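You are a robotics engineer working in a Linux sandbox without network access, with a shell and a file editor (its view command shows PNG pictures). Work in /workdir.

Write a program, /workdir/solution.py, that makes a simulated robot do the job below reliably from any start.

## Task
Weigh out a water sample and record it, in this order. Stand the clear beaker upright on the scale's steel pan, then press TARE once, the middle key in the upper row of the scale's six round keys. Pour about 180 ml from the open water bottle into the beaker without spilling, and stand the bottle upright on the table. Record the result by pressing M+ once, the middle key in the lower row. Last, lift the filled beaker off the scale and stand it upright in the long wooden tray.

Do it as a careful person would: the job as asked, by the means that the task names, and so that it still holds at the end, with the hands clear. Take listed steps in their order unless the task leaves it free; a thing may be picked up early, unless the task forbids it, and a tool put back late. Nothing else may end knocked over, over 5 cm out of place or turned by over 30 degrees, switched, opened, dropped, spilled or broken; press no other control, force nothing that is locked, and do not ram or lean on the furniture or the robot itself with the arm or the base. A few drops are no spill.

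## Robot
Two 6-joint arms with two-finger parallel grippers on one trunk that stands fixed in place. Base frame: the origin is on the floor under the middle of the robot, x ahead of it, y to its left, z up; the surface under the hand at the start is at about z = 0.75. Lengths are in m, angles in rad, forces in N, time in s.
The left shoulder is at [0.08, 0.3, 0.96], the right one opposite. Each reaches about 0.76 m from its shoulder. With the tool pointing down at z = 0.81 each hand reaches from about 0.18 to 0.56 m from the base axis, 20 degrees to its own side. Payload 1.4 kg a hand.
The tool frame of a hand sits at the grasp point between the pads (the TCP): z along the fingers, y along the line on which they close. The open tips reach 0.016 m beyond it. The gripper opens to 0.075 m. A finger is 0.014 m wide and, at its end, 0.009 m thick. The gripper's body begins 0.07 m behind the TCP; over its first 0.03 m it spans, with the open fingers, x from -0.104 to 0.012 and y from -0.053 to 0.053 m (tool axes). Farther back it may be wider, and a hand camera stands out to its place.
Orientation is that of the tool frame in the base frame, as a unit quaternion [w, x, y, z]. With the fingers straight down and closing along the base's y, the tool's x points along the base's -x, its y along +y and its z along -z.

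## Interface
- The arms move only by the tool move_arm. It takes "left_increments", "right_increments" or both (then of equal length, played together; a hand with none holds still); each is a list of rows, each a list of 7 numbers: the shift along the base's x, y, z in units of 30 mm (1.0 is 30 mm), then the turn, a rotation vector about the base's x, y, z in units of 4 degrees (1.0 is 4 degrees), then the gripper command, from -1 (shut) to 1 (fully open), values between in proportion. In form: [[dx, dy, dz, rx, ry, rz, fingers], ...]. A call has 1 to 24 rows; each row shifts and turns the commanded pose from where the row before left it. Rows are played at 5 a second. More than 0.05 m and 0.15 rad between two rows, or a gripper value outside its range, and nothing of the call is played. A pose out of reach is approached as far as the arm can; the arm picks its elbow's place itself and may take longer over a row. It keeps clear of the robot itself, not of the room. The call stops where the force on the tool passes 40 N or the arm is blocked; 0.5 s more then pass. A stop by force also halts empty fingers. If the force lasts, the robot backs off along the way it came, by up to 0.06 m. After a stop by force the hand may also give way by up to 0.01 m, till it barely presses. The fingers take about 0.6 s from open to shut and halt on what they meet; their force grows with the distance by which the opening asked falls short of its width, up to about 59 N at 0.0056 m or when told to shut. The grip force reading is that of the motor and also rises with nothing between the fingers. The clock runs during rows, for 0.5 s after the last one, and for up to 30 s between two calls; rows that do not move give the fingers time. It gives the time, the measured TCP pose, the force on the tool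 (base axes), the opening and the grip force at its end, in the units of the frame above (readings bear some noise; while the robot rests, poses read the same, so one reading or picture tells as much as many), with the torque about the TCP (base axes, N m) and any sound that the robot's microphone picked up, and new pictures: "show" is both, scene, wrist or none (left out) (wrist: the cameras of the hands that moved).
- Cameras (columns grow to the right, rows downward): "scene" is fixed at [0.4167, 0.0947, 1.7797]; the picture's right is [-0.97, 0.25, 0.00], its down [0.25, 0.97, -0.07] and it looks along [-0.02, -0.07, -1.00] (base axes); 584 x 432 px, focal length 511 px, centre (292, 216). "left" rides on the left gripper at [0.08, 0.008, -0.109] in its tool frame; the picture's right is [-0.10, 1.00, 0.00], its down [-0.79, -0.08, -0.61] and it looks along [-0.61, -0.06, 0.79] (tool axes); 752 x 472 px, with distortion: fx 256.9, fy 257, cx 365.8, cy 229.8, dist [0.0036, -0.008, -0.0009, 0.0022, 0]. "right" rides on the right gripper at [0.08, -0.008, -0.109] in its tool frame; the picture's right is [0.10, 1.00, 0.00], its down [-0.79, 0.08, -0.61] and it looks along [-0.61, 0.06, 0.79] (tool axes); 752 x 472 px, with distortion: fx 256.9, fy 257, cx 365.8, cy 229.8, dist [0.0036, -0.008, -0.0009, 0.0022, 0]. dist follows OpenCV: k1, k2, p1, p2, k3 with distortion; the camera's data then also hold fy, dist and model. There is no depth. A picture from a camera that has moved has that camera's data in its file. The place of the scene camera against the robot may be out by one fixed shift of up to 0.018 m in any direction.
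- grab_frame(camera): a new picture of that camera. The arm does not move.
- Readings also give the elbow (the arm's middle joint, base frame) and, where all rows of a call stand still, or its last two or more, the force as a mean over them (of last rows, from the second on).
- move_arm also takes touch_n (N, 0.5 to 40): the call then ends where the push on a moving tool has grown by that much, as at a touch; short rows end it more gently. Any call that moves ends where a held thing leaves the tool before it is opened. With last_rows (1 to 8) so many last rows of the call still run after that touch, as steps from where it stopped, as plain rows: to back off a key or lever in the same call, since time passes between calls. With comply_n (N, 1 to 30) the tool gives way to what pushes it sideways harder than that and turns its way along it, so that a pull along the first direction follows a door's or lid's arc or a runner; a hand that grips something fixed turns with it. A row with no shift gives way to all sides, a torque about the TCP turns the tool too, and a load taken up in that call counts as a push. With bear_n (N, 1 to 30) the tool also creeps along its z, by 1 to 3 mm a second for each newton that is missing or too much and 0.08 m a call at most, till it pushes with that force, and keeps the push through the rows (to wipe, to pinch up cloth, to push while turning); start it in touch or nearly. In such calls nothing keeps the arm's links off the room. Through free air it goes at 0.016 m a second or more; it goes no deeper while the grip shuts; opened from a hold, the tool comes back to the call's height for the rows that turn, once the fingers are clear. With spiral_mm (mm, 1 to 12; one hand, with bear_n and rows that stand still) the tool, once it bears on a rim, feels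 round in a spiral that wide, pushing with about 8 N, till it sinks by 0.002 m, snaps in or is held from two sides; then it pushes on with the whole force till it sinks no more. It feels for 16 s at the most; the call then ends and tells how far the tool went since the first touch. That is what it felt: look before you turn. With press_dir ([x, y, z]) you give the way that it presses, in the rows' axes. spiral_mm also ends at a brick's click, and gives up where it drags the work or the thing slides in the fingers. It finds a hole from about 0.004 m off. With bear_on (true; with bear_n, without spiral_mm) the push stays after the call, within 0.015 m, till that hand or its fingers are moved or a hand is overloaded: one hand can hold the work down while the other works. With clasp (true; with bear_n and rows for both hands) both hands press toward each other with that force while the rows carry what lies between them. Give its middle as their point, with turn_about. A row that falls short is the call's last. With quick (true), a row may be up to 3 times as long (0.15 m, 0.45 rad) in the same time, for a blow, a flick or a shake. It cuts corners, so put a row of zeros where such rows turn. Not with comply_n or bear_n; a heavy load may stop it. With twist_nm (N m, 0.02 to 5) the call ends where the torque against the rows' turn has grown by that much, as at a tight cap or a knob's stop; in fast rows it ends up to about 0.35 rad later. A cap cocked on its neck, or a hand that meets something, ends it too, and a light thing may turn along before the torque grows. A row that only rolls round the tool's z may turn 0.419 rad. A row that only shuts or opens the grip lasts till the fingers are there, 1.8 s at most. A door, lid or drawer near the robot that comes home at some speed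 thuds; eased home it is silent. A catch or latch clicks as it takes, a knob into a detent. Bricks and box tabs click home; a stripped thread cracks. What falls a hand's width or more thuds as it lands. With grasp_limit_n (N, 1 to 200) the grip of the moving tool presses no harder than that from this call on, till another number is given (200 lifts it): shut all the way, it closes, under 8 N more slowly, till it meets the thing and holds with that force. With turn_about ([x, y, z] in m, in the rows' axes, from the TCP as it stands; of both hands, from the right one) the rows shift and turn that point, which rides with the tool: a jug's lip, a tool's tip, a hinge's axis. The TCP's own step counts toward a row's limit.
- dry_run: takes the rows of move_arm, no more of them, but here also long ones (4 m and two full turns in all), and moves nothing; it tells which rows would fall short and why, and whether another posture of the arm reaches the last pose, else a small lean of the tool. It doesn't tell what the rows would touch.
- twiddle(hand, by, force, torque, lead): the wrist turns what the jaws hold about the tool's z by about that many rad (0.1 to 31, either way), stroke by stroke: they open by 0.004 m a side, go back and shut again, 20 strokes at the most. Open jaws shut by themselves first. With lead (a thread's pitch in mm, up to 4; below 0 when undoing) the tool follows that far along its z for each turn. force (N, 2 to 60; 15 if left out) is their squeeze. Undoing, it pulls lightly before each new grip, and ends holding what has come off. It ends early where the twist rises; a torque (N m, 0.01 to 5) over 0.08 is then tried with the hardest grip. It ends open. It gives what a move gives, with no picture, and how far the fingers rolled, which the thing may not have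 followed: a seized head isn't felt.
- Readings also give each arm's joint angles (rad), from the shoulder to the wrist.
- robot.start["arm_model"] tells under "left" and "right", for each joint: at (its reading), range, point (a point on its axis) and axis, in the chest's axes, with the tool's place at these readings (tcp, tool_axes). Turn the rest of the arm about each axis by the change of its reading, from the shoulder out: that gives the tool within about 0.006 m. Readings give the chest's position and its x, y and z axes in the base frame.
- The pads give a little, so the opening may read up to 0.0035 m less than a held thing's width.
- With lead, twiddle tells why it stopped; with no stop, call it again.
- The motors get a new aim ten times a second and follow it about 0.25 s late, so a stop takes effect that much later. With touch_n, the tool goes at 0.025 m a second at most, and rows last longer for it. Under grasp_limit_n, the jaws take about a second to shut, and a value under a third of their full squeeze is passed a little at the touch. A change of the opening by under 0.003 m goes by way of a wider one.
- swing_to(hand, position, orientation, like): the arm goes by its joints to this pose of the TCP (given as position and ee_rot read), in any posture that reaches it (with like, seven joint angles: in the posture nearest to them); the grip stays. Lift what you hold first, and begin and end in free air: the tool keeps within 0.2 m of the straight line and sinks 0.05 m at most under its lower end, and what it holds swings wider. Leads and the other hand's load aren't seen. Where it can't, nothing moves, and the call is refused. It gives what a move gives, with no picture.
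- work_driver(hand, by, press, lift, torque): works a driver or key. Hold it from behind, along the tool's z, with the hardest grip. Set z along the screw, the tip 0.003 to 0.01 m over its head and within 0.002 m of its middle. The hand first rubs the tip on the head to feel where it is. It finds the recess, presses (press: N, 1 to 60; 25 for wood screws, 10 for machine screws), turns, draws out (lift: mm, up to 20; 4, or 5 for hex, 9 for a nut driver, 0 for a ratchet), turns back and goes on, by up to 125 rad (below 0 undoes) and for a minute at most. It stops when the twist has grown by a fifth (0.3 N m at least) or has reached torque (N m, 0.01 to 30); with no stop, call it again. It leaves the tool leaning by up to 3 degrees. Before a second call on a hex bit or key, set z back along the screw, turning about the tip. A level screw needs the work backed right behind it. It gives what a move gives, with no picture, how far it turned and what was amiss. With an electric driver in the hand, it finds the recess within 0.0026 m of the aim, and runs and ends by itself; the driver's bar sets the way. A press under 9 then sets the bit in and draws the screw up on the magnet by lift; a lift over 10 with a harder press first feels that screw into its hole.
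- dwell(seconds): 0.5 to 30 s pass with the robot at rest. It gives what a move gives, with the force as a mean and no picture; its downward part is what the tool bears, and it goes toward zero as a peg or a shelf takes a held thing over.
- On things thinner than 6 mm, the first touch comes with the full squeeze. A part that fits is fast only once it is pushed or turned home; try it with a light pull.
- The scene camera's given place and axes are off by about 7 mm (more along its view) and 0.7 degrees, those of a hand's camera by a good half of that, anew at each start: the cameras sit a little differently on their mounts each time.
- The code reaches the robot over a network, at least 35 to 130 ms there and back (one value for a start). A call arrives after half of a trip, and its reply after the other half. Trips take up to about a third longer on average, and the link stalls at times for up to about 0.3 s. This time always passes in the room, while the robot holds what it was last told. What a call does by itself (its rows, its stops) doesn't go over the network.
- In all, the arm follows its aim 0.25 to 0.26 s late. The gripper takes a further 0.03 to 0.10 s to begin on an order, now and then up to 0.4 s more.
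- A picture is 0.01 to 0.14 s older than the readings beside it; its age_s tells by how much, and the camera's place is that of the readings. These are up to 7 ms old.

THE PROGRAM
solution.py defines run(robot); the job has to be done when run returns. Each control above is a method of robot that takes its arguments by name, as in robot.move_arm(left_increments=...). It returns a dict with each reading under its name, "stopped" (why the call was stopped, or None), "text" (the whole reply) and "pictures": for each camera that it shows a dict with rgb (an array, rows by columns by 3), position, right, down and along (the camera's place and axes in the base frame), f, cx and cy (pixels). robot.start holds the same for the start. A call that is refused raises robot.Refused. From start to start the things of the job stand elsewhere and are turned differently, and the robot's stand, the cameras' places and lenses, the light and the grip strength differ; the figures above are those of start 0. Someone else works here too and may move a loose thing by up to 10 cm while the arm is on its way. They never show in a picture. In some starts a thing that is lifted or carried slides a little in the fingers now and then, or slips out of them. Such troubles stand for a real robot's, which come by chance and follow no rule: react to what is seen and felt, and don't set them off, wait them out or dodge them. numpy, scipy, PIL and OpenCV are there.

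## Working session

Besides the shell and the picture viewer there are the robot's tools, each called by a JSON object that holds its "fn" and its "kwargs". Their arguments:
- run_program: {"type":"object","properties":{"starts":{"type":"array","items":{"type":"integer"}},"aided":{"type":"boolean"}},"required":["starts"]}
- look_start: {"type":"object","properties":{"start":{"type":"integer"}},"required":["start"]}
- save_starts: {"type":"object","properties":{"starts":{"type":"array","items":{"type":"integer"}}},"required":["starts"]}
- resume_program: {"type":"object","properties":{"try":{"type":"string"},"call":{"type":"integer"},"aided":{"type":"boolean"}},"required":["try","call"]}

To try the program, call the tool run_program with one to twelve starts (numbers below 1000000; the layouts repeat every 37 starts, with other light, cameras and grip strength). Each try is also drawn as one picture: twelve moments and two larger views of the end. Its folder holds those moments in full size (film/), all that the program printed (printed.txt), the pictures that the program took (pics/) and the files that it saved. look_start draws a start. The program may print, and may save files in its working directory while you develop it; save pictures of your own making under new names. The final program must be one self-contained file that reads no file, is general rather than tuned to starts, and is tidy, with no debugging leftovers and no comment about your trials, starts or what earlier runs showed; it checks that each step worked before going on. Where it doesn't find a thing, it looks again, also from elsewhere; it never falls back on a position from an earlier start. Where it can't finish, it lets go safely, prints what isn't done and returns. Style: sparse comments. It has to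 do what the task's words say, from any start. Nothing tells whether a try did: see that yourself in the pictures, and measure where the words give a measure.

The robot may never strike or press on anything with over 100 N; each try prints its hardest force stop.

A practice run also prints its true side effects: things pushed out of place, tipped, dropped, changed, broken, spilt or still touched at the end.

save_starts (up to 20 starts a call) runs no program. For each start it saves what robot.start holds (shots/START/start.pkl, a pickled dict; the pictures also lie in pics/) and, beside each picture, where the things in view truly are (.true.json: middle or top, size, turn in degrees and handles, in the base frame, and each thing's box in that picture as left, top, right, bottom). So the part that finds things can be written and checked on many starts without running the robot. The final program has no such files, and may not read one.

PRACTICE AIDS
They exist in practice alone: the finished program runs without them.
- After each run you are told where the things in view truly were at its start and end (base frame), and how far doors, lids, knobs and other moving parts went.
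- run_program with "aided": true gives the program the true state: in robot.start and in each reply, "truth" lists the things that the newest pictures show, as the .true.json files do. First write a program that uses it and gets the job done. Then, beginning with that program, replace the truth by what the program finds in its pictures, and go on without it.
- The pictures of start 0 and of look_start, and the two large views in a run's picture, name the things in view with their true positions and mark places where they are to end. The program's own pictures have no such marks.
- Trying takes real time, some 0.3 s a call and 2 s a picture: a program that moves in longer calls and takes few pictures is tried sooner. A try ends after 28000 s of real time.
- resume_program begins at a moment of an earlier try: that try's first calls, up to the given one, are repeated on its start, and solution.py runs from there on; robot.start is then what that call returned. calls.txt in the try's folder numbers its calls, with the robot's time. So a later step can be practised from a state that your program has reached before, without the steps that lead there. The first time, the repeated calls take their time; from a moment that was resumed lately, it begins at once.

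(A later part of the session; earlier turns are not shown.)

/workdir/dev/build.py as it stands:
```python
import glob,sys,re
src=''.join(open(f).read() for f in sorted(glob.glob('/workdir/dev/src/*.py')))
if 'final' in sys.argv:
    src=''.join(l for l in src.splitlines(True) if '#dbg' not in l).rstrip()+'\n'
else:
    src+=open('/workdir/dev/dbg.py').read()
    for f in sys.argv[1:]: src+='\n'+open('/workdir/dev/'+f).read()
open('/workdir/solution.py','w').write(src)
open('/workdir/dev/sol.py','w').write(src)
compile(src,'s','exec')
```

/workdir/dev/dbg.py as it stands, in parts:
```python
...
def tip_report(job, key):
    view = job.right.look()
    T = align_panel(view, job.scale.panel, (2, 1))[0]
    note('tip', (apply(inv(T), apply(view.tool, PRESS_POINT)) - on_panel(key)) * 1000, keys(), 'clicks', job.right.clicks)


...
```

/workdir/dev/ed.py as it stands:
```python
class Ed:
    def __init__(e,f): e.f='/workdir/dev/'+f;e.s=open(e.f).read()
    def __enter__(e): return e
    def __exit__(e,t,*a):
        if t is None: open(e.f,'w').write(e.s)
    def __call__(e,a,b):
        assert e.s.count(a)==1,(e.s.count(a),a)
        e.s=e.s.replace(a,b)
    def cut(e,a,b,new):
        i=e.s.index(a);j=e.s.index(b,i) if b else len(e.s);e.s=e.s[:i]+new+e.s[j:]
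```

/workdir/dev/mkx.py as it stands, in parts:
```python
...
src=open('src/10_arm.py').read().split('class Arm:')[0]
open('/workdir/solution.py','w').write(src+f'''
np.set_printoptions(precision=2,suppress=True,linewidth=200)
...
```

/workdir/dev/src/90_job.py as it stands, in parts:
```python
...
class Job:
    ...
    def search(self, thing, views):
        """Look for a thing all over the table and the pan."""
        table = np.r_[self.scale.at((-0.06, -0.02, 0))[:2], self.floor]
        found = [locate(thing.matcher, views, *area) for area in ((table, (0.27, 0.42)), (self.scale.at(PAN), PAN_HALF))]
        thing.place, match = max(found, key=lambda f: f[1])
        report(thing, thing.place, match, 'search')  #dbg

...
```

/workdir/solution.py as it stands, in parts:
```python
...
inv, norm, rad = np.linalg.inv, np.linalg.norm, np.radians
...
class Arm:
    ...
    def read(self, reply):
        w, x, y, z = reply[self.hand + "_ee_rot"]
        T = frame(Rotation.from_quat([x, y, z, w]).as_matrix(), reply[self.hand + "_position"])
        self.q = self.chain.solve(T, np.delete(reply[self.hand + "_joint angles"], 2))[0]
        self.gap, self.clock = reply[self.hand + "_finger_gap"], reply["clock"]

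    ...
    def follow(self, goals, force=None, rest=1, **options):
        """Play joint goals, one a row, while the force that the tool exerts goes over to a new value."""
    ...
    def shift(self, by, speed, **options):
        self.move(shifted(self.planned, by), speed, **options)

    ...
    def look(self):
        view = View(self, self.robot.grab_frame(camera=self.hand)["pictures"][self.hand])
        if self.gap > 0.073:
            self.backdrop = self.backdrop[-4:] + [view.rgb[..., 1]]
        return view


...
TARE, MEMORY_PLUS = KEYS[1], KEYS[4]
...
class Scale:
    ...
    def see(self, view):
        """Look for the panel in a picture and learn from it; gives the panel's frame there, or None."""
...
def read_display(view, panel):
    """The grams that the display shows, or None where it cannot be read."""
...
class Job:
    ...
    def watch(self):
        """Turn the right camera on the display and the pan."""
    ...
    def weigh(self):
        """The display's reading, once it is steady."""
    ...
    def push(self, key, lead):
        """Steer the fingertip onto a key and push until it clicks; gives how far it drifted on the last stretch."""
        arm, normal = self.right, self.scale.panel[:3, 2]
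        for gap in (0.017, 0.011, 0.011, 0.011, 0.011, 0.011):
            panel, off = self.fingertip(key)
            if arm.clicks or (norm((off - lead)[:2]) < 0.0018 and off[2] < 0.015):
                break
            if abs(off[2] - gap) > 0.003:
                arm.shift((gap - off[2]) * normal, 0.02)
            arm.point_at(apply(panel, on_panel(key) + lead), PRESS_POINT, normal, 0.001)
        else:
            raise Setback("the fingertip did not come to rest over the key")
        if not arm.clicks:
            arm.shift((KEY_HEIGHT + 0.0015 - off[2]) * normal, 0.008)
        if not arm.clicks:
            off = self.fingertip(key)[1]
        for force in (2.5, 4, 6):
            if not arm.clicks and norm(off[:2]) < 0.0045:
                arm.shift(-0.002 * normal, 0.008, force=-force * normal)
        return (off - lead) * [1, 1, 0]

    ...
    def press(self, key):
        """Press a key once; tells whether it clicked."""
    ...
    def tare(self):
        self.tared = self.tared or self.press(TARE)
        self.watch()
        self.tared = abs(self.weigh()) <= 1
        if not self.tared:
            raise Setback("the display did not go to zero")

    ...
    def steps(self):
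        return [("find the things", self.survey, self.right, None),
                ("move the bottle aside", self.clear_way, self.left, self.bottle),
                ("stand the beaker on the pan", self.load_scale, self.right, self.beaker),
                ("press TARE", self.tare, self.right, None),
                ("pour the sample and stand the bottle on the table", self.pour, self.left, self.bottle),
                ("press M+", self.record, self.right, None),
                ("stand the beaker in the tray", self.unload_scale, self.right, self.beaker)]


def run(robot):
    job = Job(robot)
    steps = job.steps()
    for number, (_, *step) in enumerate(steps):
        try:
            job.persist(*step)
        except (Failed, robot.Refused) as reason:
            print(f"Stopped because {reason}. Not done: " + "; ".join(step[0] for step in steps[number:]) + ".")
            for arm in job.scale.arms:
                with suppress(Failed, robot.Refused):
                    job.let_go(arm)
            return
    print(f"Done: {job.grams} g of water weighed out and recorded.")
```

```bash
cd /workdir; grep -v '#dbg' dev/src/10_arm.py | sed -n 120,380p
```

```text
class Arm:
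    """Moves one arm in true coordinates, making up for its soft joints, their friction and the load."""

    STIFFNESS = np.array([80, 80, 80, 10, 10, 10.0])
    FRICTION = rad([0.2, 0.6, 0.45, 0.3, 0.35, 0.25])
    STRAIN = rad(4.7)

    def __init__(self, robot, hand):
        self.robot, self.hand = robot, hand
        self.chain = Chain(robot.start["arm_model"][hand], robot.start["chest position"])
        self.shoulder = self.chain.points[0]
        self.q = self.chain.home
        self.read(robot.start)
        self.goal, self.command = self.q.copy(), self.q.copy()
        self.offset, self.way = np.zeros((2, 6))
        self.force, self.point = np.zeros((2, 3))
        self.grip = 1.0
        self.given_mount = inv(self.chain.pose(self.q)) @ camera_frame(robot.start["pictures"][hand])
        self.mount = self.given_mount
        self.tips, self.backdrop = None, [robot.start["pictures"][hand]["rgb"][..., 1]]
        self.held, self.clicks, self.wall = None, 0, np.inf

    def read(self, reply):
        w, x, y, z = reply[self.hand + "_ee_rot"]
        T = frame(Rotation.from_quat([x, y, z, w]).as_matrix(), reply[self.hand + "_position"])
        self.q = self.chain.solve(T, np.delete(reply[self.hand + "_joint angles"], 2))[0]
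        self.gap, self.clock = reply[self.hand + "_finger_gap"], reply["clock"]

    @property
    def pose(self):
        return self.chain.pose(self.q + self.offset)

    @property
    def planned(self):
        return self.chain.pose(self.goal + self.offset)

    def room(self, target):
        """The least angle that a joint has left at this pose, sparing the elbow most; below 0 out of reach."""
        q, miss = self.chain.solve(target, self.chain.home, self.offset)
        T, joints, _ = self.chain.walk(q + self.offset)
        eye = apply(T, self.mount[:3, 3])
        miss = max(miss, min(BODY_FRONT - eye[0], BODY_TOP - eye[2]), joints[:, 1].max() + WRIST_RADIUS - self.wall)
        left = np.minimum(q - self.chain.low, self.chain.high - q) * [1, 1, 0.3, 1, 1, 1]
        return left.min() if miss < 5e-4 else -10 * miss

    def pick(self, plans, margin=0.12):
        """The first plan, a list of tool frames, that leaves the joints this much room, else the roomiest."""
        tried = []
        for plan in plans:
            tried.append((min(self.room(T) for T in plan), plan))
            if tried[-1][0] >= margin:
                return plan
        room, plan = max(tried, key=lambda t: t[0])
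        if room < -0.05:
            raise Failed(f"the place is out of the {self.hand} arm's reach")
        return plan

    def sag(self, force):
        return self.chain.jacobian(self.goal, self.point)[:3].T @ force / self.STIFFNESS

    def follow(self, goals, force=None, rest=1, **options):
        """Play joint goals, one a row, while the force that the tool exerts goes over to a new value."""
        force = self.force if force is None else np.asarray(force, float)
        commands = []
        for s, goal in zip(eased(len(goals)), goals):
            self.way = np.clip(self.way + (goal - self.goal) / rad(0.15), -1, 1)
            self.goal = goal
            command = goal + self.sag(self.force + s * (force - self.force)) + self.way * self.FRICTION
            command = np.clip(command, self.chain.low + 0.005, self.chain.high - 0.005)
            last = commands[-1] if commands else self.command
            step = apart(self.chain.pose(last), self.chain.pose(command))
            parts = 1 + int(max(norm(step[:3]) / 0.045, norm(step[3:]) / 0.135))
            commands += list(np.linspace(last, command, parts + 1)[1:])
        self.force = force
        commands += commands[-1:] * rest
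        # A call that ends with a joint far from its command counts as blocked, so friction is left a share of the load.
        lead = self.sag(force) + self.way * self.FRICTION
        slack = (np.clip(lead, -self.STRAIN, self.STRAIN) - lead) * (lead * self.way > 0)
        for first in range(0, len(commands), 23):
            part = commands[first:first + 23]
            self.play(part + [part[-1] + slack] if slack.any() else part, options)

    def play(self, commands, options):
        poses = [self.chain.pose(q) for q in [self.command] + commands]
        units = np.repeat([0.03, rad(4)], 3)
        rows = [(apart(A, B) / units).tolist() + [self.grip] for A, B in zip(poses, poses[1:])]
        reply = self.robot.move_arm(**{self.hand + "_increments": rows}, **options)
        self.read(reply)
        self.command = commands[-1]
        self.clicks += sum(line.count("click") for line in reply["text"].splitlines() if "heard" in line)
        if reply["stopped"] or ("out of reach" in reply["text"] and norm(apart(self.planned, self.pose)[:3]) > 0.015):
            self.hold_here()
            raise Setback(f"the {self.hand} arm did not get there ({reply['stopped'] or 'out of reach'})")

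    def hold_here(self):
        """Set the commanded pose afresh, so that the arm bears its load where it is."""
        self.goal, self.way = self.q.copy(), np.zeros(6)
        self.command = self.q + self.sag(self.force)
        T = self.chain.pose(self.command)
        orientation = np.roll(Rotation.from_matrix(T[:3, :3]).as_quat(), 1)
        with suppress(self.robot.Refused):
            self.read(self.robot.swing_to(hand=self.hand, position=T[:3, 3].tolist(), orientation=orientation.tolist(),
                                          like=np.insert(self.command, 2, 0).tolist()))

    def trace(self, targets, **options):
        """Go through these tool frames, one a row."""
        goals = [self.goal]
        for target in targets:
            goals.append(self.chain.solve(target, goals[-1], self.offset)[0])
        self.follow(goals[1:], **options)

    def move(self, target, speed=0.1, **options):
        """Go on a straight line."""
        start = self.planned
        step = apart(start, target)
        rows = 2 + int(5 * max(norm(step[:3]), 0.2 * norm(step[3:])) / speed)
        line = [frame(turn(s * step[3:]) @ start[:3, :3], start[:3, 3] + s * step[:3]) for s in eased(rows)]
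        self.trace(line, **options)

    def travel(self, target):
        self.move(target, 0.16)

    def shift(self, by, speed, **options):
        self.move(shifted(self.planned, by), speed, **options)

    def point_at(self, place, point, along, within, rounds=2):
        """Use the wrist, the finest part of the arm, to bring a point of the tool onto a line through a place."""
        across = np.eye(3) - np.outer(along, along)
        for _ in range(rounds):
            error = across @ (place - apply(self.pose, point))
            if norm(error) < within:
                break
            J = across @ self.chain.jacobian(self.q + self.offset, point)[:3] * [0, 0, 0, 1, 1, 0]
            step = J.T @ np.linalg.solve(J @ J.T + 3e-3 * np.eye(3), error)
            self.follow([self.goal + np.clip(step, -0.06, 0.06)])

    def relax(self):
        """Stop pushing and stay where the arm has got to."""
        self.goal, self.way = self.q.copy(), np.zeros(6)
        self.follow([self.goal] * 3, force=np.zeros(3))

    def fingers(self, grip, squeeze=200):
        self.grip = grip
        self.follow([self.goal], rest=4, grasp_limit_n=squeeze)

    def look(self):
        view = View(self, self.robot.grab_frame(camera=self.hand)["pictures"][self.hand])
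        if self.gap > 0.073:
            self.backdrop = self.backdrop[-4:] + [view.rgb[..., 1]]
        return view
```

```bash
cd /workdir; cp solution.py dev/final_v17_check.py; cmp dev/final_v17_check.py dev/final_v17.py && python - <<'E'
s=open('dev/final_v17.py').read()
old=s[s.index("        for force in (2.5, 4, 6):\n"):s.index("        return (off - lead) * [1, 1, 0]")]
new='''        for force in np.arange(0.3, 6, 0.15):
            if not arm.clicks and norm(off[:2]) < 0.0045:
                arm.shift(-0.0001 * normal, 0.008, force=-force * normal)
                view = arm.look()
                panel = self.scale.see(view)
                grams = None if panel is None else read_display(view, panel)
                if arm.clicks or force < 0.4 or not grams:
                    print("force %.2f clicks %d display %s" % (force, arm.clicks, grams))
'''
s=s.replace(old,new)
s=s.replace("KEY_HEIGHT + 0.0015 - off[2]","KEY_HEIGHT + 0.003 - off[2]")
a=s.index('                ("pour the sample and stand'); b=s.index("\n\n\ndef run(robot)")
s=s[:a].rstrip().rstrip(',')+"]"+s[b:]
s=s.replace('''        self.tared = abs(self.weigh()) <= 1
''','''        print("after release", self.tared, self.weigh())
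        self.tared = abs(self.weigh()) <= 1
''')
open('solution.py','w').write(s)
E
python -c "import ast;ast.parse(open('/workdir/solution.py').read())"; diff dev/final_v17.py solution.py
```

```text
1155c1155
<             arm.shift((KEY_HEIGHT + 0.0015 - off[2]) * normal, 0.008)
---
>             arm.shift((KEY_HEIGHT + 0.003 - off[2]) * normal, 0.008)
1158c1158
<         for force in (2.5, 4, 6):
---
>         for force in np.arange(0.3, 6, 0.15):
1160c1160,1165
<                 arm.shift(-0.002 * normal, 0.008, force=-force * normal)
---
>                 arm.shift(-0.0001 * normal, 0.008, force=-force * normal)
>                 view = arm.look()
>                 panel = self.scale.see(view)
>                 grams = None if panel is None else read_display(view, panel)
>                 if arm.clicks or force < 0.4 or not grams:
>                     print("force %.2f clicks %d display %s" % (force, arm.clicks, grams))
1192a1198
>         print("after release", self.tared, self.weigh())
1326,1329c1332
<                 ("press TARE", self.tare, self.right, None),
<                 ("pour the sample and stand the bottle on the table", self.pour, self.left, self.bottle),
<                 ("press M+", self.record, self.right, None),
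<                 ("stand the beaker in the tray", self.unload_scale, self.right, self.beaker)]
---
>                 ("press TARE", self.tare, self.right, None)]
```

{"fn": "run_program", "kwargs": {"starts": [121,109,111,120], "aided": true}}

```text
start 121: the program ran to its end; ended at 222 s after 130 calls; force stops 0; side effects: water is still touched; picture: runs/031_start121/film.png
truly, at the start (base frame, m): lab beaker middle [0.628, -0.062, 0.797], turned 51.0 degrees; weighing surface top [0.638, 0.177, 0.857], turned 0.0 degrees; tare key middle [0.7, 0.047, 0.821], slid to -0.0 (shut 0.0, open 0.001); water bottle middle [0.462, -0.075, 0.856], turned -91.0 degrees; work table top [0.857, -0.2, 0.75], turned 0.0 degrees; weight tray top [0.62, -0.196, 0.756], turned 178.0 degrees; steel weighing bowl middle [0.5, -0.35, 0.774], turned 0.0 degrees; scale power switch middle [0.52, 0.141, 0.805], turned to 12.0 degrees (shut -12.0, open 12.0); steel scale pan middle [0.638, 0.177, 0.851], turned 0.0 degrees; wooden weight tray middle [0.62, -0.196, 0.758], turned 178.0 degrees; ballast tub middle [0.578, -0.512, 0.793], turned 28.0 degrees; bench scale middle [0.638, 0.151, 0.802], turned 0.0 degrees; soup spoon middle [0.675, -0.55, 0.759], turned 79.0 degrees; zero key middle [0.682, 0.047, 0.821], slid to -0.0 (shut 0.0, open 0.001); yellow sample dish middle [0.77, -0.34, 0.763], turned 0.0 degrees; nut middle [0.772, -0.346, 0.766], turned 17.0 degrees
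truly, at the end (base frame, m): lab beaker middle [0.587, 0.134, 0.904], turned 66.0 degrees; tare key middle [0.7, 0.047, 0.821], slid to -0.0 (shut 0.0, open 0.001); water bottle middle [0.668, 0.378, 0.857], turned -96.0 degrees; memory plus key middle [0.695, 0.032, 0.809], slid to -0.0 (shut 0.0, open 0.001); weight tray top [0.62, -0.196, 0.756], turned 178.0 degrees; steel scale pan middle [0.638, 0.177, 0.851], turned 0.0 degrees; zero key middle [0.682, 0.047, 0.821], slid to -0.0 (shut 0.0, open 0.001); pieces key middle [0.677, 0.032, 0.809], slid to -0.0 (shut 0.0, open 0.001); bench scale middle [0.638, 0.151, 0.802], turned 0.0 degrees; cal key middle [0.713, 0.032, 0.809], slid to -0.0 (shut 0.0, open 0.001); unit key middle [0.718, 0.047, 0.821], slid to -0.0 (shut 0.0, open 0.001); wooden weight tray middle [0.62, -0.196, 0.758], turned 178.0 degrees; scale power switch middle [0.52, 0.141, 0.805], turned to 12.0 degrees (shut -12.0, open 12.0); steel weighing bowl middle [0.5, -0.35, 0.774], turned 0.0 degrees; weight case lid middle [0.9, -0.21, 0.8], turned to -0.0 degrees (shut 0.0, open 105.0); yellow sample dish middle [0.77, -0.34, 0.763], turned 0.0 degrees
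truly, parts that move: tare key slides from 0 (shut) to 1 (open) mm: -0 at the start, -0 to 0.5 on the way, -0 at the end; scale power switch turns from -12 (shut) to 12 (open) degrees: 12 at the start, 12 to 12 on the way, 12 at the end; zero key slides from 0 (shut) to 1 (open) mm: -0 at the start, -0 to -0 on the way, -0 at the end; unit key slides from 0 (shut) to 1 (open) mm: -0 at the start, -0 to -0 on the way, -0 at the end; weight case lid turns from 0 (shut) to 105 (open) degrees: -0 at the start, -0 to -0 on the way, -0 at the end; memory plus key slides from 0 (shut) to 1 (open) mm: -0 at the start, -0 to -0 on the way, -0 at the end; pieces key slides from 0 (shut) to 1 (open) mm: -0 at the start, -0 to -0 on the way, -0 at the end; cal key slides from 0 (shut) to 1 (open) mm: -0 at the start, -0 to -0 on the way, -0 at the end
force 0.30 clicks 0 display 98
force 2.10 clicks 1 display 0
after release True 0
Done: 0 g of water weighed out and recorded.

start 109: the program ran to its end; ended at 209 s after 121 calls; force stops 0; side effects: water is still touched; picture: runs/031_start109/film.png
truly, at the start (base frame, m): lab beaker middle [0.747, -0.061, 0.797], turned -168.0 degrees; weighing surface top [0.588, 0.177, 0.857], turned 0.0 degrees; tare key middle [0.65, 0.047, 0.821], slid to -0.0 (shut 0.0, open 0.001); water bottle middle [0.386, -0.048, 0.856], turned 150.0 degrees; work table top [0.807, -0.2, 0.75], turned 0.0 degrees; memory plus key middle [0.645, 0.032, 0.809], slid to -0.0 (shut 0.0, open 0.001); weight tray top [0.54, -0.21, 0.756], turned 0.0 degrees; steel weighing bowl middle [0.45, -0.35, 0.774], turned 0.0 degrees; scale power switch middle [0.47, 0.141, 0.805], turned to 12.0 degrees (shut -12.0, open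 12.0); wooden weight tray middle [0.54, -0.21, 0.758], turned 0.0 degrees; steel scale pan middle [0.588, 0.177, 0.851], turned 0.0 degrees; bench scale middle [0.588, 0.151, 0.802], turned 0.0 degrees; ballast tub middle [0.528, -0.512, 0.793], turned 28.0 degrees; nut middle [0.703, -0.337, 0.758], turned 13.0 degrees; soup spoon middle [0.625, -0.55, 0.759], turned 79.0 degrees; nut middle [0.713, -0.351, 0.758], turned 31.0 degrees
truly, at the end (base frame, m): lab beaker middle [0.535, 0.131, 0.904], turned -145.0 degrees; tare key middle [0.65, 0.047, 0.821], slid to -0.0 (shut 0.0, open 0.001); water bottle middle [0.623, 0.379, 0.857], turned -149.0 degrees; memory plus key middle [0.645, 0.032, 0.809], slid to -0.0 (shut 0.0, open 0.001); weight tray top [0.54, -0.21, 0.756], turned 0.0 degrees; steel scale pan middle [0.588, 0.177, 0.851], turned 0.0 degrees; pieces key middle [0.627, 0.032, 0.809], slid to -0.0 (shut 0.0, open 0.001); zero key middle [0.632, 0.047, 0.821], slid to -0.0 (shut 0.0, open 0.001); bench scale middle [0.588, 0.151, 0.802], turned 0.0 degrees; cal key middle [0.663, 0.032, 0.809], slid to -0.0 (shut 0.0, open 0.001); unit key middle [0.668, 0.047, 0.821], slid to -0.0 (shut 0.0, open 0.001); wooden weight tray middle [0.54, -0.21, 0.758], turned 0.0 degrees; scale power switch middle [0.47, 0.141, 0.805], turned to 12.0 degrees (shut -12.0, open 12.0); steel weighing bowl middle [0.45, -0.35, 0.774], turned 0.0 degrees; nut middle [0.703, -0.337, 0.758], turned 13.0 degrees; weight case lid middle [0.85, -0.21, 0.8], turned to -0.0 degrees (shut 0.0, open 105.0)
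truly, parts that move: tare key slides from 0 (shut) to 1 (open) mm: -0 at the start, -0 to 0.5 on the way, -0 at the end; memory plus key slides from 0 (shut) to 1 (open) mm: -0 at the start, -0 to -0 on the way, -0 at the end; scale power switch turns from -12 (shut) to 12 (open) degrees: 12 at the start, 12 to 12 on the way, 12 at the end; zero key slides from 0 (shut) to 1 (open) mm: -0 at the start, -0 to -0 on the way, -0 at the end; pieces key slides from 0 (shut) to 1 (open) mm: -0 at the start, -0 to -0 on the way, -0 at the end; cal key slides from 0 (shut) to 1 (open) mm: -0 at the start, -0 to -0 on the way, -0 at the end; unit key slides from 0 (shut) to 1 (open) mm: -0 at the start, -0 to -0 on the way, -0 at the end; weight case lid turns from 0 (shut) to 105 (open) degrees: -0 at the start, -0 to -0 on the way, -0 at the end
force 0.30 clicks 0 display 98
force 1.50 clicks 1 display 0
after release True 0
Done: 0 g of water weighed out and recorded.

start 111: the program ran to its end; ended at 209 s after 122 calls; force stops 0; side effects: water is still touched; picture: runs/031_start111/film.png
truly, at the start (base frame, m): lab beaker middle [0.518, -0.06, 0.797], turned 116.0 degrees; weighing surface top [0.588, 0.177, 0.857], turned 0.0 degrees; tare key middle [0.65, 0.047, 0.821], slid to -0.0 (shut 0.0, open 0.001); water bottle middle [0.397, 0.014, 0.856], turned 96.0 degrees; work table top [0.807, -0.2, 0.75], turned 0.0 degrees; memory plus key middle [0.645, 0.032, 0.809], slid to -0.0 (shut 0.0, open 0.001); weight tray top [0.54, -0.21, 0.756], turned 0.0 degrees; steel weighing bowl middle [0.45, -0.35, 0.774], turned 0.0 degrees; scale power switch middle [0.47, 0.141, 0.805], turned to 12.0 degrees (shut -12.0, open 12.0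); wooden weight tray middle [0.54, -0.21, 0.758], turned 0.0 degrees; steel scale pan middle [0.588, 0.177, 0.851], turned 0.0 degrees; bench scale middle [0.588, 0.151, 0.802], turned 0.0 degrees; ballast tub middle [0.528, -0.512, 0.793], turned 28.0 degrees; nut middle [0.703, -0.337, 0.758], turned 13.0 degrees; nut middle [0.713, -0.351, 0.758], turned 31.0 degrees; soup spoon middle [0.625, -0.55, 0.759], turned 79.0 degrees
truly, at the end (base frame, m): lab beaker middle [0.548, 0.146, 0.904], turned 127.0 degrees; weighing surface top [0.588, 0.177, 0.857], turned 0.0 degrees; tare key middle [0.65, 0.047, 0.821], slid to -0.0 (shut 0.0, open 0.001); water bottle middle [0.615, 0.379, 0.857], turned 156.0 degrees; memory plus key middle [0.645, 0.032, 0.809], slid to -0.0 (shut 0.0, open 0.001); steel scale pan middle [0.588, 0.177, 0.851], turned 0.0 degrees; pieces key middle [0.627, 0.032, 0.809], slid to -0.0 (shut 0.0, open 0.001); zero key middle [0.632, 0.047, 0.821], slid to -0.0 (shut 0.0, open 0.001); bench scale middle [0.588, 0.151, 0.802], turned 0.0 degrees; cal key middle [0.663, 0.032, 0.809], slid to -0.0 (shut 0.0, open 0.001); unit key middle [0.668, 0.047, 0.821], slid to -0.0 (shut 0.0, open 0.001); wooden weight tray middle [0.54, -0.21, 0.758], turned 0.0 degrees; scale power switch middle [0.47, 0.141, 0.805], turned to 12.0 degrees (shut -12.0, open 12.0); steel weighing bowl middle [0.45, -0.35, 0.774], turned 0.0 degrees; nut middle [0.703, -0.337, 0.758], turned 13.0 degrees; weight case lid middle [0.85, -0.21, 0.8], turned to -0.0 degrees (shut 0.0, open 105.0)
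truly, parts that move: tare key slides from 0 (shut) to 1 (open) mm: -0 at the start, -0 to 0.6 on the way, -0 at the end; memory plus key slides from 0 (shut) to 1 (open) mm: -0 at the start, -0 to -0 on the way, -0 at the end; scale power switch turns from -12 (shut) to 12 (open) degrees: 12 at the start, 12 to 12 on the way, 12 at the end; zero key slides from 0 (shut) to 1 (open) mm: -0 at the start, -0 to -0 on the way, -0 at the end; pieces key slides from 0 (shut) to 1 (open) mm: -0 at the start, -0 to -0 on the way, -0 at the end; cal key slides from 0 (shut) to 1 (open) mm: -0 at the start, -0 to -0 on the way, -0 at the end; unit key slides from 0 (shut) to 1 (open) mm: -0 at the start, -0 to -0 on the way, -0 at the end; weight case lid turns from 0 (shut) to 105 (open) degrees: -0 at the start, -0 to -0 on the way, -0 at the end
force 0.30 clicks 0 display 98
force 1.95 clicks 1 display 0
after release True 0
Done: 0 g of water weighed out and recorded.

start 120: the program ran to its end; ended at 222 s after 128 calls; force stops 0; side effects: water is still touched; picture: runs/031_start120/film.png
truly, at the start (base frame, m): lab beaker middle [0.515, -0.085, 0.797], turned -117.0 degrees; weighing surface top [0.538, 0.177, 0.857], turned 0.0 degrees; tare key middle [0.6, 0.047, 0.821], slid to -0.0 (shut 0.0, open 0.001); water bottle middle [0.369, 0.045, 0.856], turned -7.0 degrees; work table top [0.757, -0.2, 0.75], turned 0.0 degrees; memory plus key middle [0.595, 0.032, 0.809], slid to -0.0 (shut 0.0, open 0.001); weight tray top [0.49, -0.21, 0.756], turned 0.0 degrees; steel weighing bowl middle [0.4, -0.35, 0.774], turned 0.0 degrees; scale power switch middle [0.42, 0.141, 0.805], turned to 12.0 degrees (shut -12.0, open 12.0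); wooden weight tray middle [0.49, -0.21, 0.758], turned 0.0 degrees; steel scale pan middle [0.538, 0.177, 0.851], turned 0.0 degrees; bench scale middle [0.538, 0.151, 0.802], turned 0.0 degrees; ballast tub middle [0.478, -0.512, 0.793], turned 28.0 degrees; nut middle [0.653, -0.337, 0.758], turned 13.0 degrees; nut middle [0.663, -0.351, 0.758], turned 31.0 degrees; nut middle [0.672, -0.346, 0.766], turned 17.0 degrees
truly, at the end (base frame, m): lab beaker middle [0.499, 0.151, 0.904], turned -95.0 degrees; weighing surface top [0.538, 0.177, 0.857], turned 0.0 degrees; tare key middle [0.6, 0.047, 0.821], slid to -0.0 (shut 0.0, open 0.001); water bottle middle [0.571, 0.378, 0.857], turned 55.0 degrees; memory plus key middle [0.595, 0.032, 0.809], slid to -0.0 (shut 0.0, open 0.001); steel scale pan middle [0.538, 0.177, 0.851], turned 0.0 degrees; pieces key middle [0.577, 0.032, 0.809], slid to -0.0 (shut 0.0, open 0.001); zero key middle [0.582, 0.047, 0.821], slid to -0.0 (shut 0.0, open 0.001); bench scale middle [0.538, 0.151, 0.802], turned 0.0 degrees; cal key middle [0.613, 0.032, 0.809], slid to -0.0 (shut 0.0, open 0.001); unit key middle [0.618, 0.047, 0.821], slid to -0.0 (shut 0.0, open 0.001); wooden weight tray middle [0.49, -0.21, 0.758], turned 0.0 degrees; scale power switch middle [0.42, 0.141, 0.805], turned to 12.0 degrees (shut -12.0, open 12.0); steel weighing bowl middle [0.4, -0.35, 0.774], turned 0.0 degrees; nut middle [0.653, -0.337, 0.758], turned 13.0 degrees; weight case lid middle [0.8, -0.21, 0.8], turned to -0.0 degrees (shut 0.0, open 105.0)
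truly, parts that move: tare key slides from 0 (shut) to 1 (open) mm: -0 at the start, -0 to 1.1 on the way, -0 at the end; memory plus key slides from 0 (shut) to 1 (open) mm: -0 at the start, -0 to -0 on the way, -0 at the end; scale power switch turns from -12 (shut) to 12 (open) degrees: 12 at the start, 12 to 12 on the way, 12 at the end; zero key slides from 0 (shut) to 1 (open) mm: -0 at the start, -0 to -0 on the way, -0 at the end; pieces key slides from 0 (shut) to 1 (open) mm: -0 at the start, -0 to -0 on the way, -0 at the end; cal key slides from 0 (shut) to 1 (open) mm: -0 at the start, -0 to -0 on the way, -0 at the end; unit key slides from 0 (shut) to 1 (open) mm: -0 at the start, -0 to -0 on the way, -0 at the end; weight case lid turns from 0 (shut) to 105 (open) degrees: -0 at the start, -0 to -0 on the way, -0 at the end
force 0.30 clicks 0 display 98
force 2.25 clicks 1 display 0
after release True 0
Done: 0 g of water weighed out and recorded.
```

```bash
cd /workdir; cp dev/final_v17.py solution.py; grep -n -A32 "def push" dev/src/90_job.py; ls -d runs/*/ | while read d; do [ -f $d/out.txt ] && echo -n "$(basename $d) "; done; echo; grep -h -E "\] (tip|clicks)|fingertip" runs/027_start52/out.txt | cut -c1-160 | head -30
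```

```text
371:    def push(self, key, lead):
372-        """Steer the fingertip onto a key and push until it clicks; gives how far it drifted on the last stretch."""
373-        arm, normal = self.right, self.scale.panel[:3, 2]
374-        for gap in (0.017, 0.011, 0.011, 0.011, 0.011, 0.011):
375-            panel, off = self.fingertip(key)
376-            if arm.clicks or (norm((off - lead)[:2]) < 0.0018 and off[2] < 0.015):
377-                break
378-            if abs(off[2] - gap) > 0.003:
379-                arm.shift((gap - off[2]) * normal, 0.02)
380-            arm.point_at(apply(panel, on_panel(key) + lead), PRESS_POINT, normal, 0.001)
381-        else:
382-            raise Setback("the fingertip did not come to rest over the key")
383-        if not arm.clicks:
384-            arm.shift((KEY_HEIGHT + 0.0015 - off[2]) * normal, 0.008)
385-        if not arm.clicks:
386-            off = self.fingertip(key)[1]
387-        for force in (2.5, 4, 6):
388-            if not arm.clicks and norm(off[:2]) < 0.0045:
389-                arm.shift(-0.002 * normal, 0.008, force=-force * normal)
390-                tip_report(self, key)  #dbg
391-        return (off - lead) * [1, 1, 0]
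392-
393-    def on_key(self, key):
394-        """A tool frame with the fingertip on a key."""
395-        place, normal = apply(self.scale.panel, on_panel(key)), self.scale.panel[:3, 2]
396-        turns = [aim(place, self.scale.heading + heading, lift, roll) for heading, lift, roll in PRESS_TURNS]
397-        plans = ([shifted(T, gap * normal - T[:3, :3] @ PRESS_POINT) for gap in (0, 0.04)] for T in turns)
398-        return self.right.pick(plans, 0.18)[0]
399-
400-    def press(self, key):
401-        """Press a key once; tells whether it clicked."""
402-        arm, normal, lead = self.right, self.scale.panel[:3, 2], 0.0015 * X
403-        tag('press')  #dbg
005_start35 006_start35 007_start0 008_start0 009_start0 009_start15 009_start33 010_start0 010_start33 011_start0 011_start15 011_start33 012_start0 012_start15 012_start33 013_start0 013_start33 014_start1 014_start15 014_start2 014_start3 014_start35 014_start4 014_start7 014_start9 015_start15 015_start2 015_start26 015_start35 015_start5 015_start7 017_start45 017_start48 017_start53 018_start45 018_start50 019_start45 019_start47 019_start48 019_start49 019_start51 019_start53 019_start54 019_start55 024_start55 024_start57 024_start58 024_start59 024_start60 024_start61 024_start62 024_start64 025_start55 025_start58 025_start59 025_start61 025_start62 025_start64 026_start55 026_start65 026_start66 026_start67 026_start68 026_start69 027_start52 027_start63 027_start65 027_start68 027_start69 027_start71 
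[92 168s] tip [ 7.75  6.03 29.51] {}
[96 172s] tip [ 2.18 -0.34  6.56] {}
[98 174s] tip [ 1.67 -2.68  3.65] {}
[100 176s] tip [-0.48 -3.03  1.79] {'tare key': 0.0007} clicks 1
[102 180s] clicks 1
[196 270s] tip [ 2.48  2.1  32.52] {}
[200 275s] tip [ 1.41 -1.09 14.27] {}
[202 278s] tip [ 1.24 -1.13  6.22] {}
[204 280s] tip [-2.23 -0.9   1.96] {'memory plus key': 0.0005} clicks 1
[206 284s] clicks 1
```

```bash
cd /workdir; python - <<'E'
import re,glob
for f in sorted(glob.glob('runs/02[4-7]*/out.txt')):
    seq=[];res=[]
    for l in open(f):
        m=re.search(r"\] tip \[(.*?)\] (\{.*?\})( clicks (\d))?",l)
        if m: seq.append((list(map(float,m[1].split())),eval(m[2]),m[4]))
        m=re.search(r"\] clicks (\d)",l)
        if m:
            pushes=[s for s in seq if s[2] is not None]; looks=[s for s in seq if s[2] is None]
            s='look %s'%[round(v,1) for v in looks[-1][0]] if looks else ''
            s+=' '+' '.join('P%s%s'%([round(v,1) for v in p[0]],[round(v*1e3,1) for v in p[1].values()]) for p in pushes)+' n=%s'%m[1]
            print(f[5:16],s);seq=[]
E
grep -n "KEY_HEIGHT\|KEY_RADIUS" dev/src/*.py | head; grep -n -B1 -A14 "def tip_report" dev/src/*.py | cut -c1-200
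```

```text
025_start55 look [-0.9, -0.6, 6.1] P[-1.9, -2.6, 1.6][1.1] n=1
025_start58 look [1.4, -0.3, 3.7] P[-0.3, 0.1, 0.3][1.0] n=1
025_start58 look [1.7, -2.0, 6.0] P[-1.2, -2.8, 0.1][0.9] n=1
025_start59 look [2.6, 0.1, 4.1] P[3.4, 1.4, 1.6][1.1] n=1
025_start59 look [1.4, -1.4, 5.2] P[1.7, 1.4, 1.4][0.9] n=1
025_start61 look [-0.5, -1.2, 4.3] P[-0.2, 0.5, 0.1][1.0] n=1
025_start61 look [0.7, -2.2, 2.9] P[0.8, -2.6, -0.4][0.8] n=1
025_start62 look [1.7, 0.6, 5.5] P[2.2, 0.3, 1.8][1.1] n=1
025_start62 look [0.8, -1.0, 5.0] P[1.9, 0.4, 1.3][0.8] n=1
025_start64 look [1.7, -0.7, 5.3] P[4.0, -2.0, 3.2][0.7] n=1
025_start64 look [2.8, 0.0, 6.2] P[3.8, -0.9, 3.3][1.1] n=1
026_start55 look [2.7, -0.2, 4.3] P[2.6, 0.6, 1.8][1.0] n=1
026_start55 look [1.8, -0.0, 4.9] P[1.4, 0.4, 1.2][1.1] n=1
026_start65 look [0.5, -0.7, 4.1] P[0.8, 0.1, 2.0][1.2] n=1
026_start65 look [0.9, 0.1, 4.7] P[0.7, -1.5, 1.6][1.1] n=1
026_start66 look [0.6, -1.0, 4.6] P[-1.8, -0.4, 0.1][1.2] n=1
026_start66 look [0.2, 1.3, 4.0] P[-3.2, 2.6, -0.4][1.0] n=1
026_start67 look [-0.6, -1.0, 4.5] P[0.1, -2.4, 2.4][0.7] n=1
026_start67 look [2.0, 1.8, 7.3] P[0.6, 0.1, 1.7][1.1] n=1
026_start69 look [2.9, 2.9, 7.8] P[2.1, 1.4, 2.2][0.9] n=1
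026_start69 look [1.9, 0.8, 7.8] P[0.5, -1.4, 1.9][0.9] n=1
027_start52 look [1.7, -2.7, 3.6] P[-0.5, -3.0, 1.8][0.7] n=1
027_start52 look [1.2, -1.1, 6.2] P[-2.2, -0.9, 2.0][0.5] n=1
027_start63 look [1.6, -1.6, 3.6] P[2.3, -0.4, 1.2][0.4] P[2.3, -0.3, 0.2][1.2] n=1
027_start63 look [1.3, 0.3, 5.5] P[-0.3, 0.6, -0.5][1.1] n=1
027_start65 look [1.1, -1.6, 4.2] P[1.2, -2.4, 2.0][1.1] n=1
027_start65 look [1.0, -0.4, 5.4] P[-0.2, -2.7, 1.6][1.1] n=1
027_start68 look [2.8, -0.0, 4.5] P[5.0, -0.5, 2.0][1.0] n=1
027_start68 look [1.0, -0.9, 4.0] P[3.2, -1.0, 2.1][1.2] n=1
027_start69 look [1.8, 0.1, 4.3] P[3.1, 1.1, 1.8][1.2] n=1
027_start69 look [-0.1, -0.9, 5.6] P[-0.2, -2.9, 2.2][0.5] n=1
027_start71 look [2.0, 0.4, 4.1] P[2.9, 1.8, 1.8][1.0] n=1
027_start71 look [3.8, 0.7, 4.8] P[3.9, 1.1, 1.3][0.9] n=1
dev/src/30_panel.py:6:PANEL_HEIGHT, KEY_HEIGHT = TABLE + 0.07, 0.0028
dev/src/30_panel.py:64:    return on_panel(uv) + np.clip(8.5 - to_key, 0, 1)[..., None] * KEY_HEIGHT * Z
dev/src/90_job.py:384:            arm.shift((KEY_HEIGHT + 0.0015 - off[2]) * normal, 0.008)
```

```bash
cd /workdir/dev; python - <<'E'
from ed import Ed
with Ed('src/90_job.py') as e:
    e('''        for force in (2.5, 4, 6):
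            if not arm.clicks and norm(off[:2]) < 0.0045:
                arm.shift(-0.002 * normal, 0.008, force=-force * normal)
                tip_report(self, key)  #dbg
''','''        for force in (2.5, 4, 6):
            if not arm.clicks and norm(off[:2]) < 0.0045:
                arm.shift(-0.002 * normal, 0.008, force=-force * normal)
                tip_report(self, key)  #dbg
                if arm.clicks:  # A key clicks halfway down.
                    arm.follow([arm.goal] * 2, force=-(force + 1) * normal)
                    tip_report(self, key)  #dbg
''')
    e('''"""Steer the fingertip onto a key and push until it clicks; gives how far it drifted on the last stretch."""''',
      '''"""Steer the fingertip onto a key and push it home; gives how far it drifted on the last stretch."""''')
E
python build.py; cd ..; grep -n -A12 "tip_report(job\|def tip_report" solution.py | head -30; grep -n -A14 "def steps" solution.py; grep -n -A6 "def record" solution.py
```

```text
1461:def tip_report(job, key):
1462-    view = job.right.look()
1463-    T = align_panel(view, job.scale.panel, (2, 1))[0]
1464-    note('tip', (apply(inv(T), apply(view.tool, PRESS_POINT)) - on_panel(key)) * 1000, keys(), 'clicks', job.right.clicks)
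1465-
1466-
1467-def pour_report(job, tilt, flow):
1468-    t = _S['truth'].get('water bottle')
1469-    extra = ''
1470-    if t:
1471-        mid = apply(job.left.pose @ job.bottle.in_hand, 0.106 * Z)
1472-        extra = (t.get('tilt'), ((true_place('water bottle') - mid) * 1000).round(1), {k: v for k, v in _S['truth']['lab beaker'].items() if k not in ('name', 'centre', 'tilt', 'yaw', 'size', 'foot_top_z', 'box')})
1473-    note('POUR', round(_S['clock'], 2), 'tilt', round(tilt, 1), 'grams', job.grams, 'flow', round(flow, 1), *extra)
1369:    def steps(self):
1370-        return [("find the things", self.survey, self.right, None),
1371-                ("move the bottle aside", self.clear_way, self.left, self.bottle),
1372-                ("stand the beaker on the pan", self.load_scale, self.right, self.beaker),
1373-                ("press TARE", self.tare, self.right, None),
1374-                ("pour the sample and stand the bottle on the table", self.pour, self.left, self.bottle),
1375-                ("press M+", self.record, self.right, None),
1376-                ("stand the beaker in the tray", self.unload_scale, self.right, self.beaker)]
1377-
1378-
1379-def run(robot):
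1380-    job = Job(robot)
1381-    steps = job.steps()
1382-    for number, (_, *step) in enumerate(steps):
1383-        try:
1321:    def record(self):
1322-        if not self.press(MEMORY_PLUS):
1323-            raise Failed("M+ did not click")
1324-
1325-    def see_tray(self, arm, sights):
1326-        views = [self.look_from(arm, *sight) for sight in sights]
1327-        tray = find_tray(views, np.r_[self.scale.at((-0.1, -0.25, 0))[:2], self.floor + TRAY_FLOOR], (0.2, 0.15))
```

```bash
cd /workdir; python - <<'E'
s=open('solution.py').read()
a=s.index('                ("press TARE", self.tare'); b=s.index("\n\n\ndef run(robot)")
s=s[:a]+'''                ("probe", self.probe, self.right, None)]

    def probe(self):
        for _ in range(4):
            for key in (TARE, MEMORY_PLUS):
                self.press(key)
                self.watch()'''+s[b:]
open('solution.py','w').write(s)
E
python -c "import ast;ast.parse(open('/workdir/solution.py').read())"
```

```text
(no output)
```

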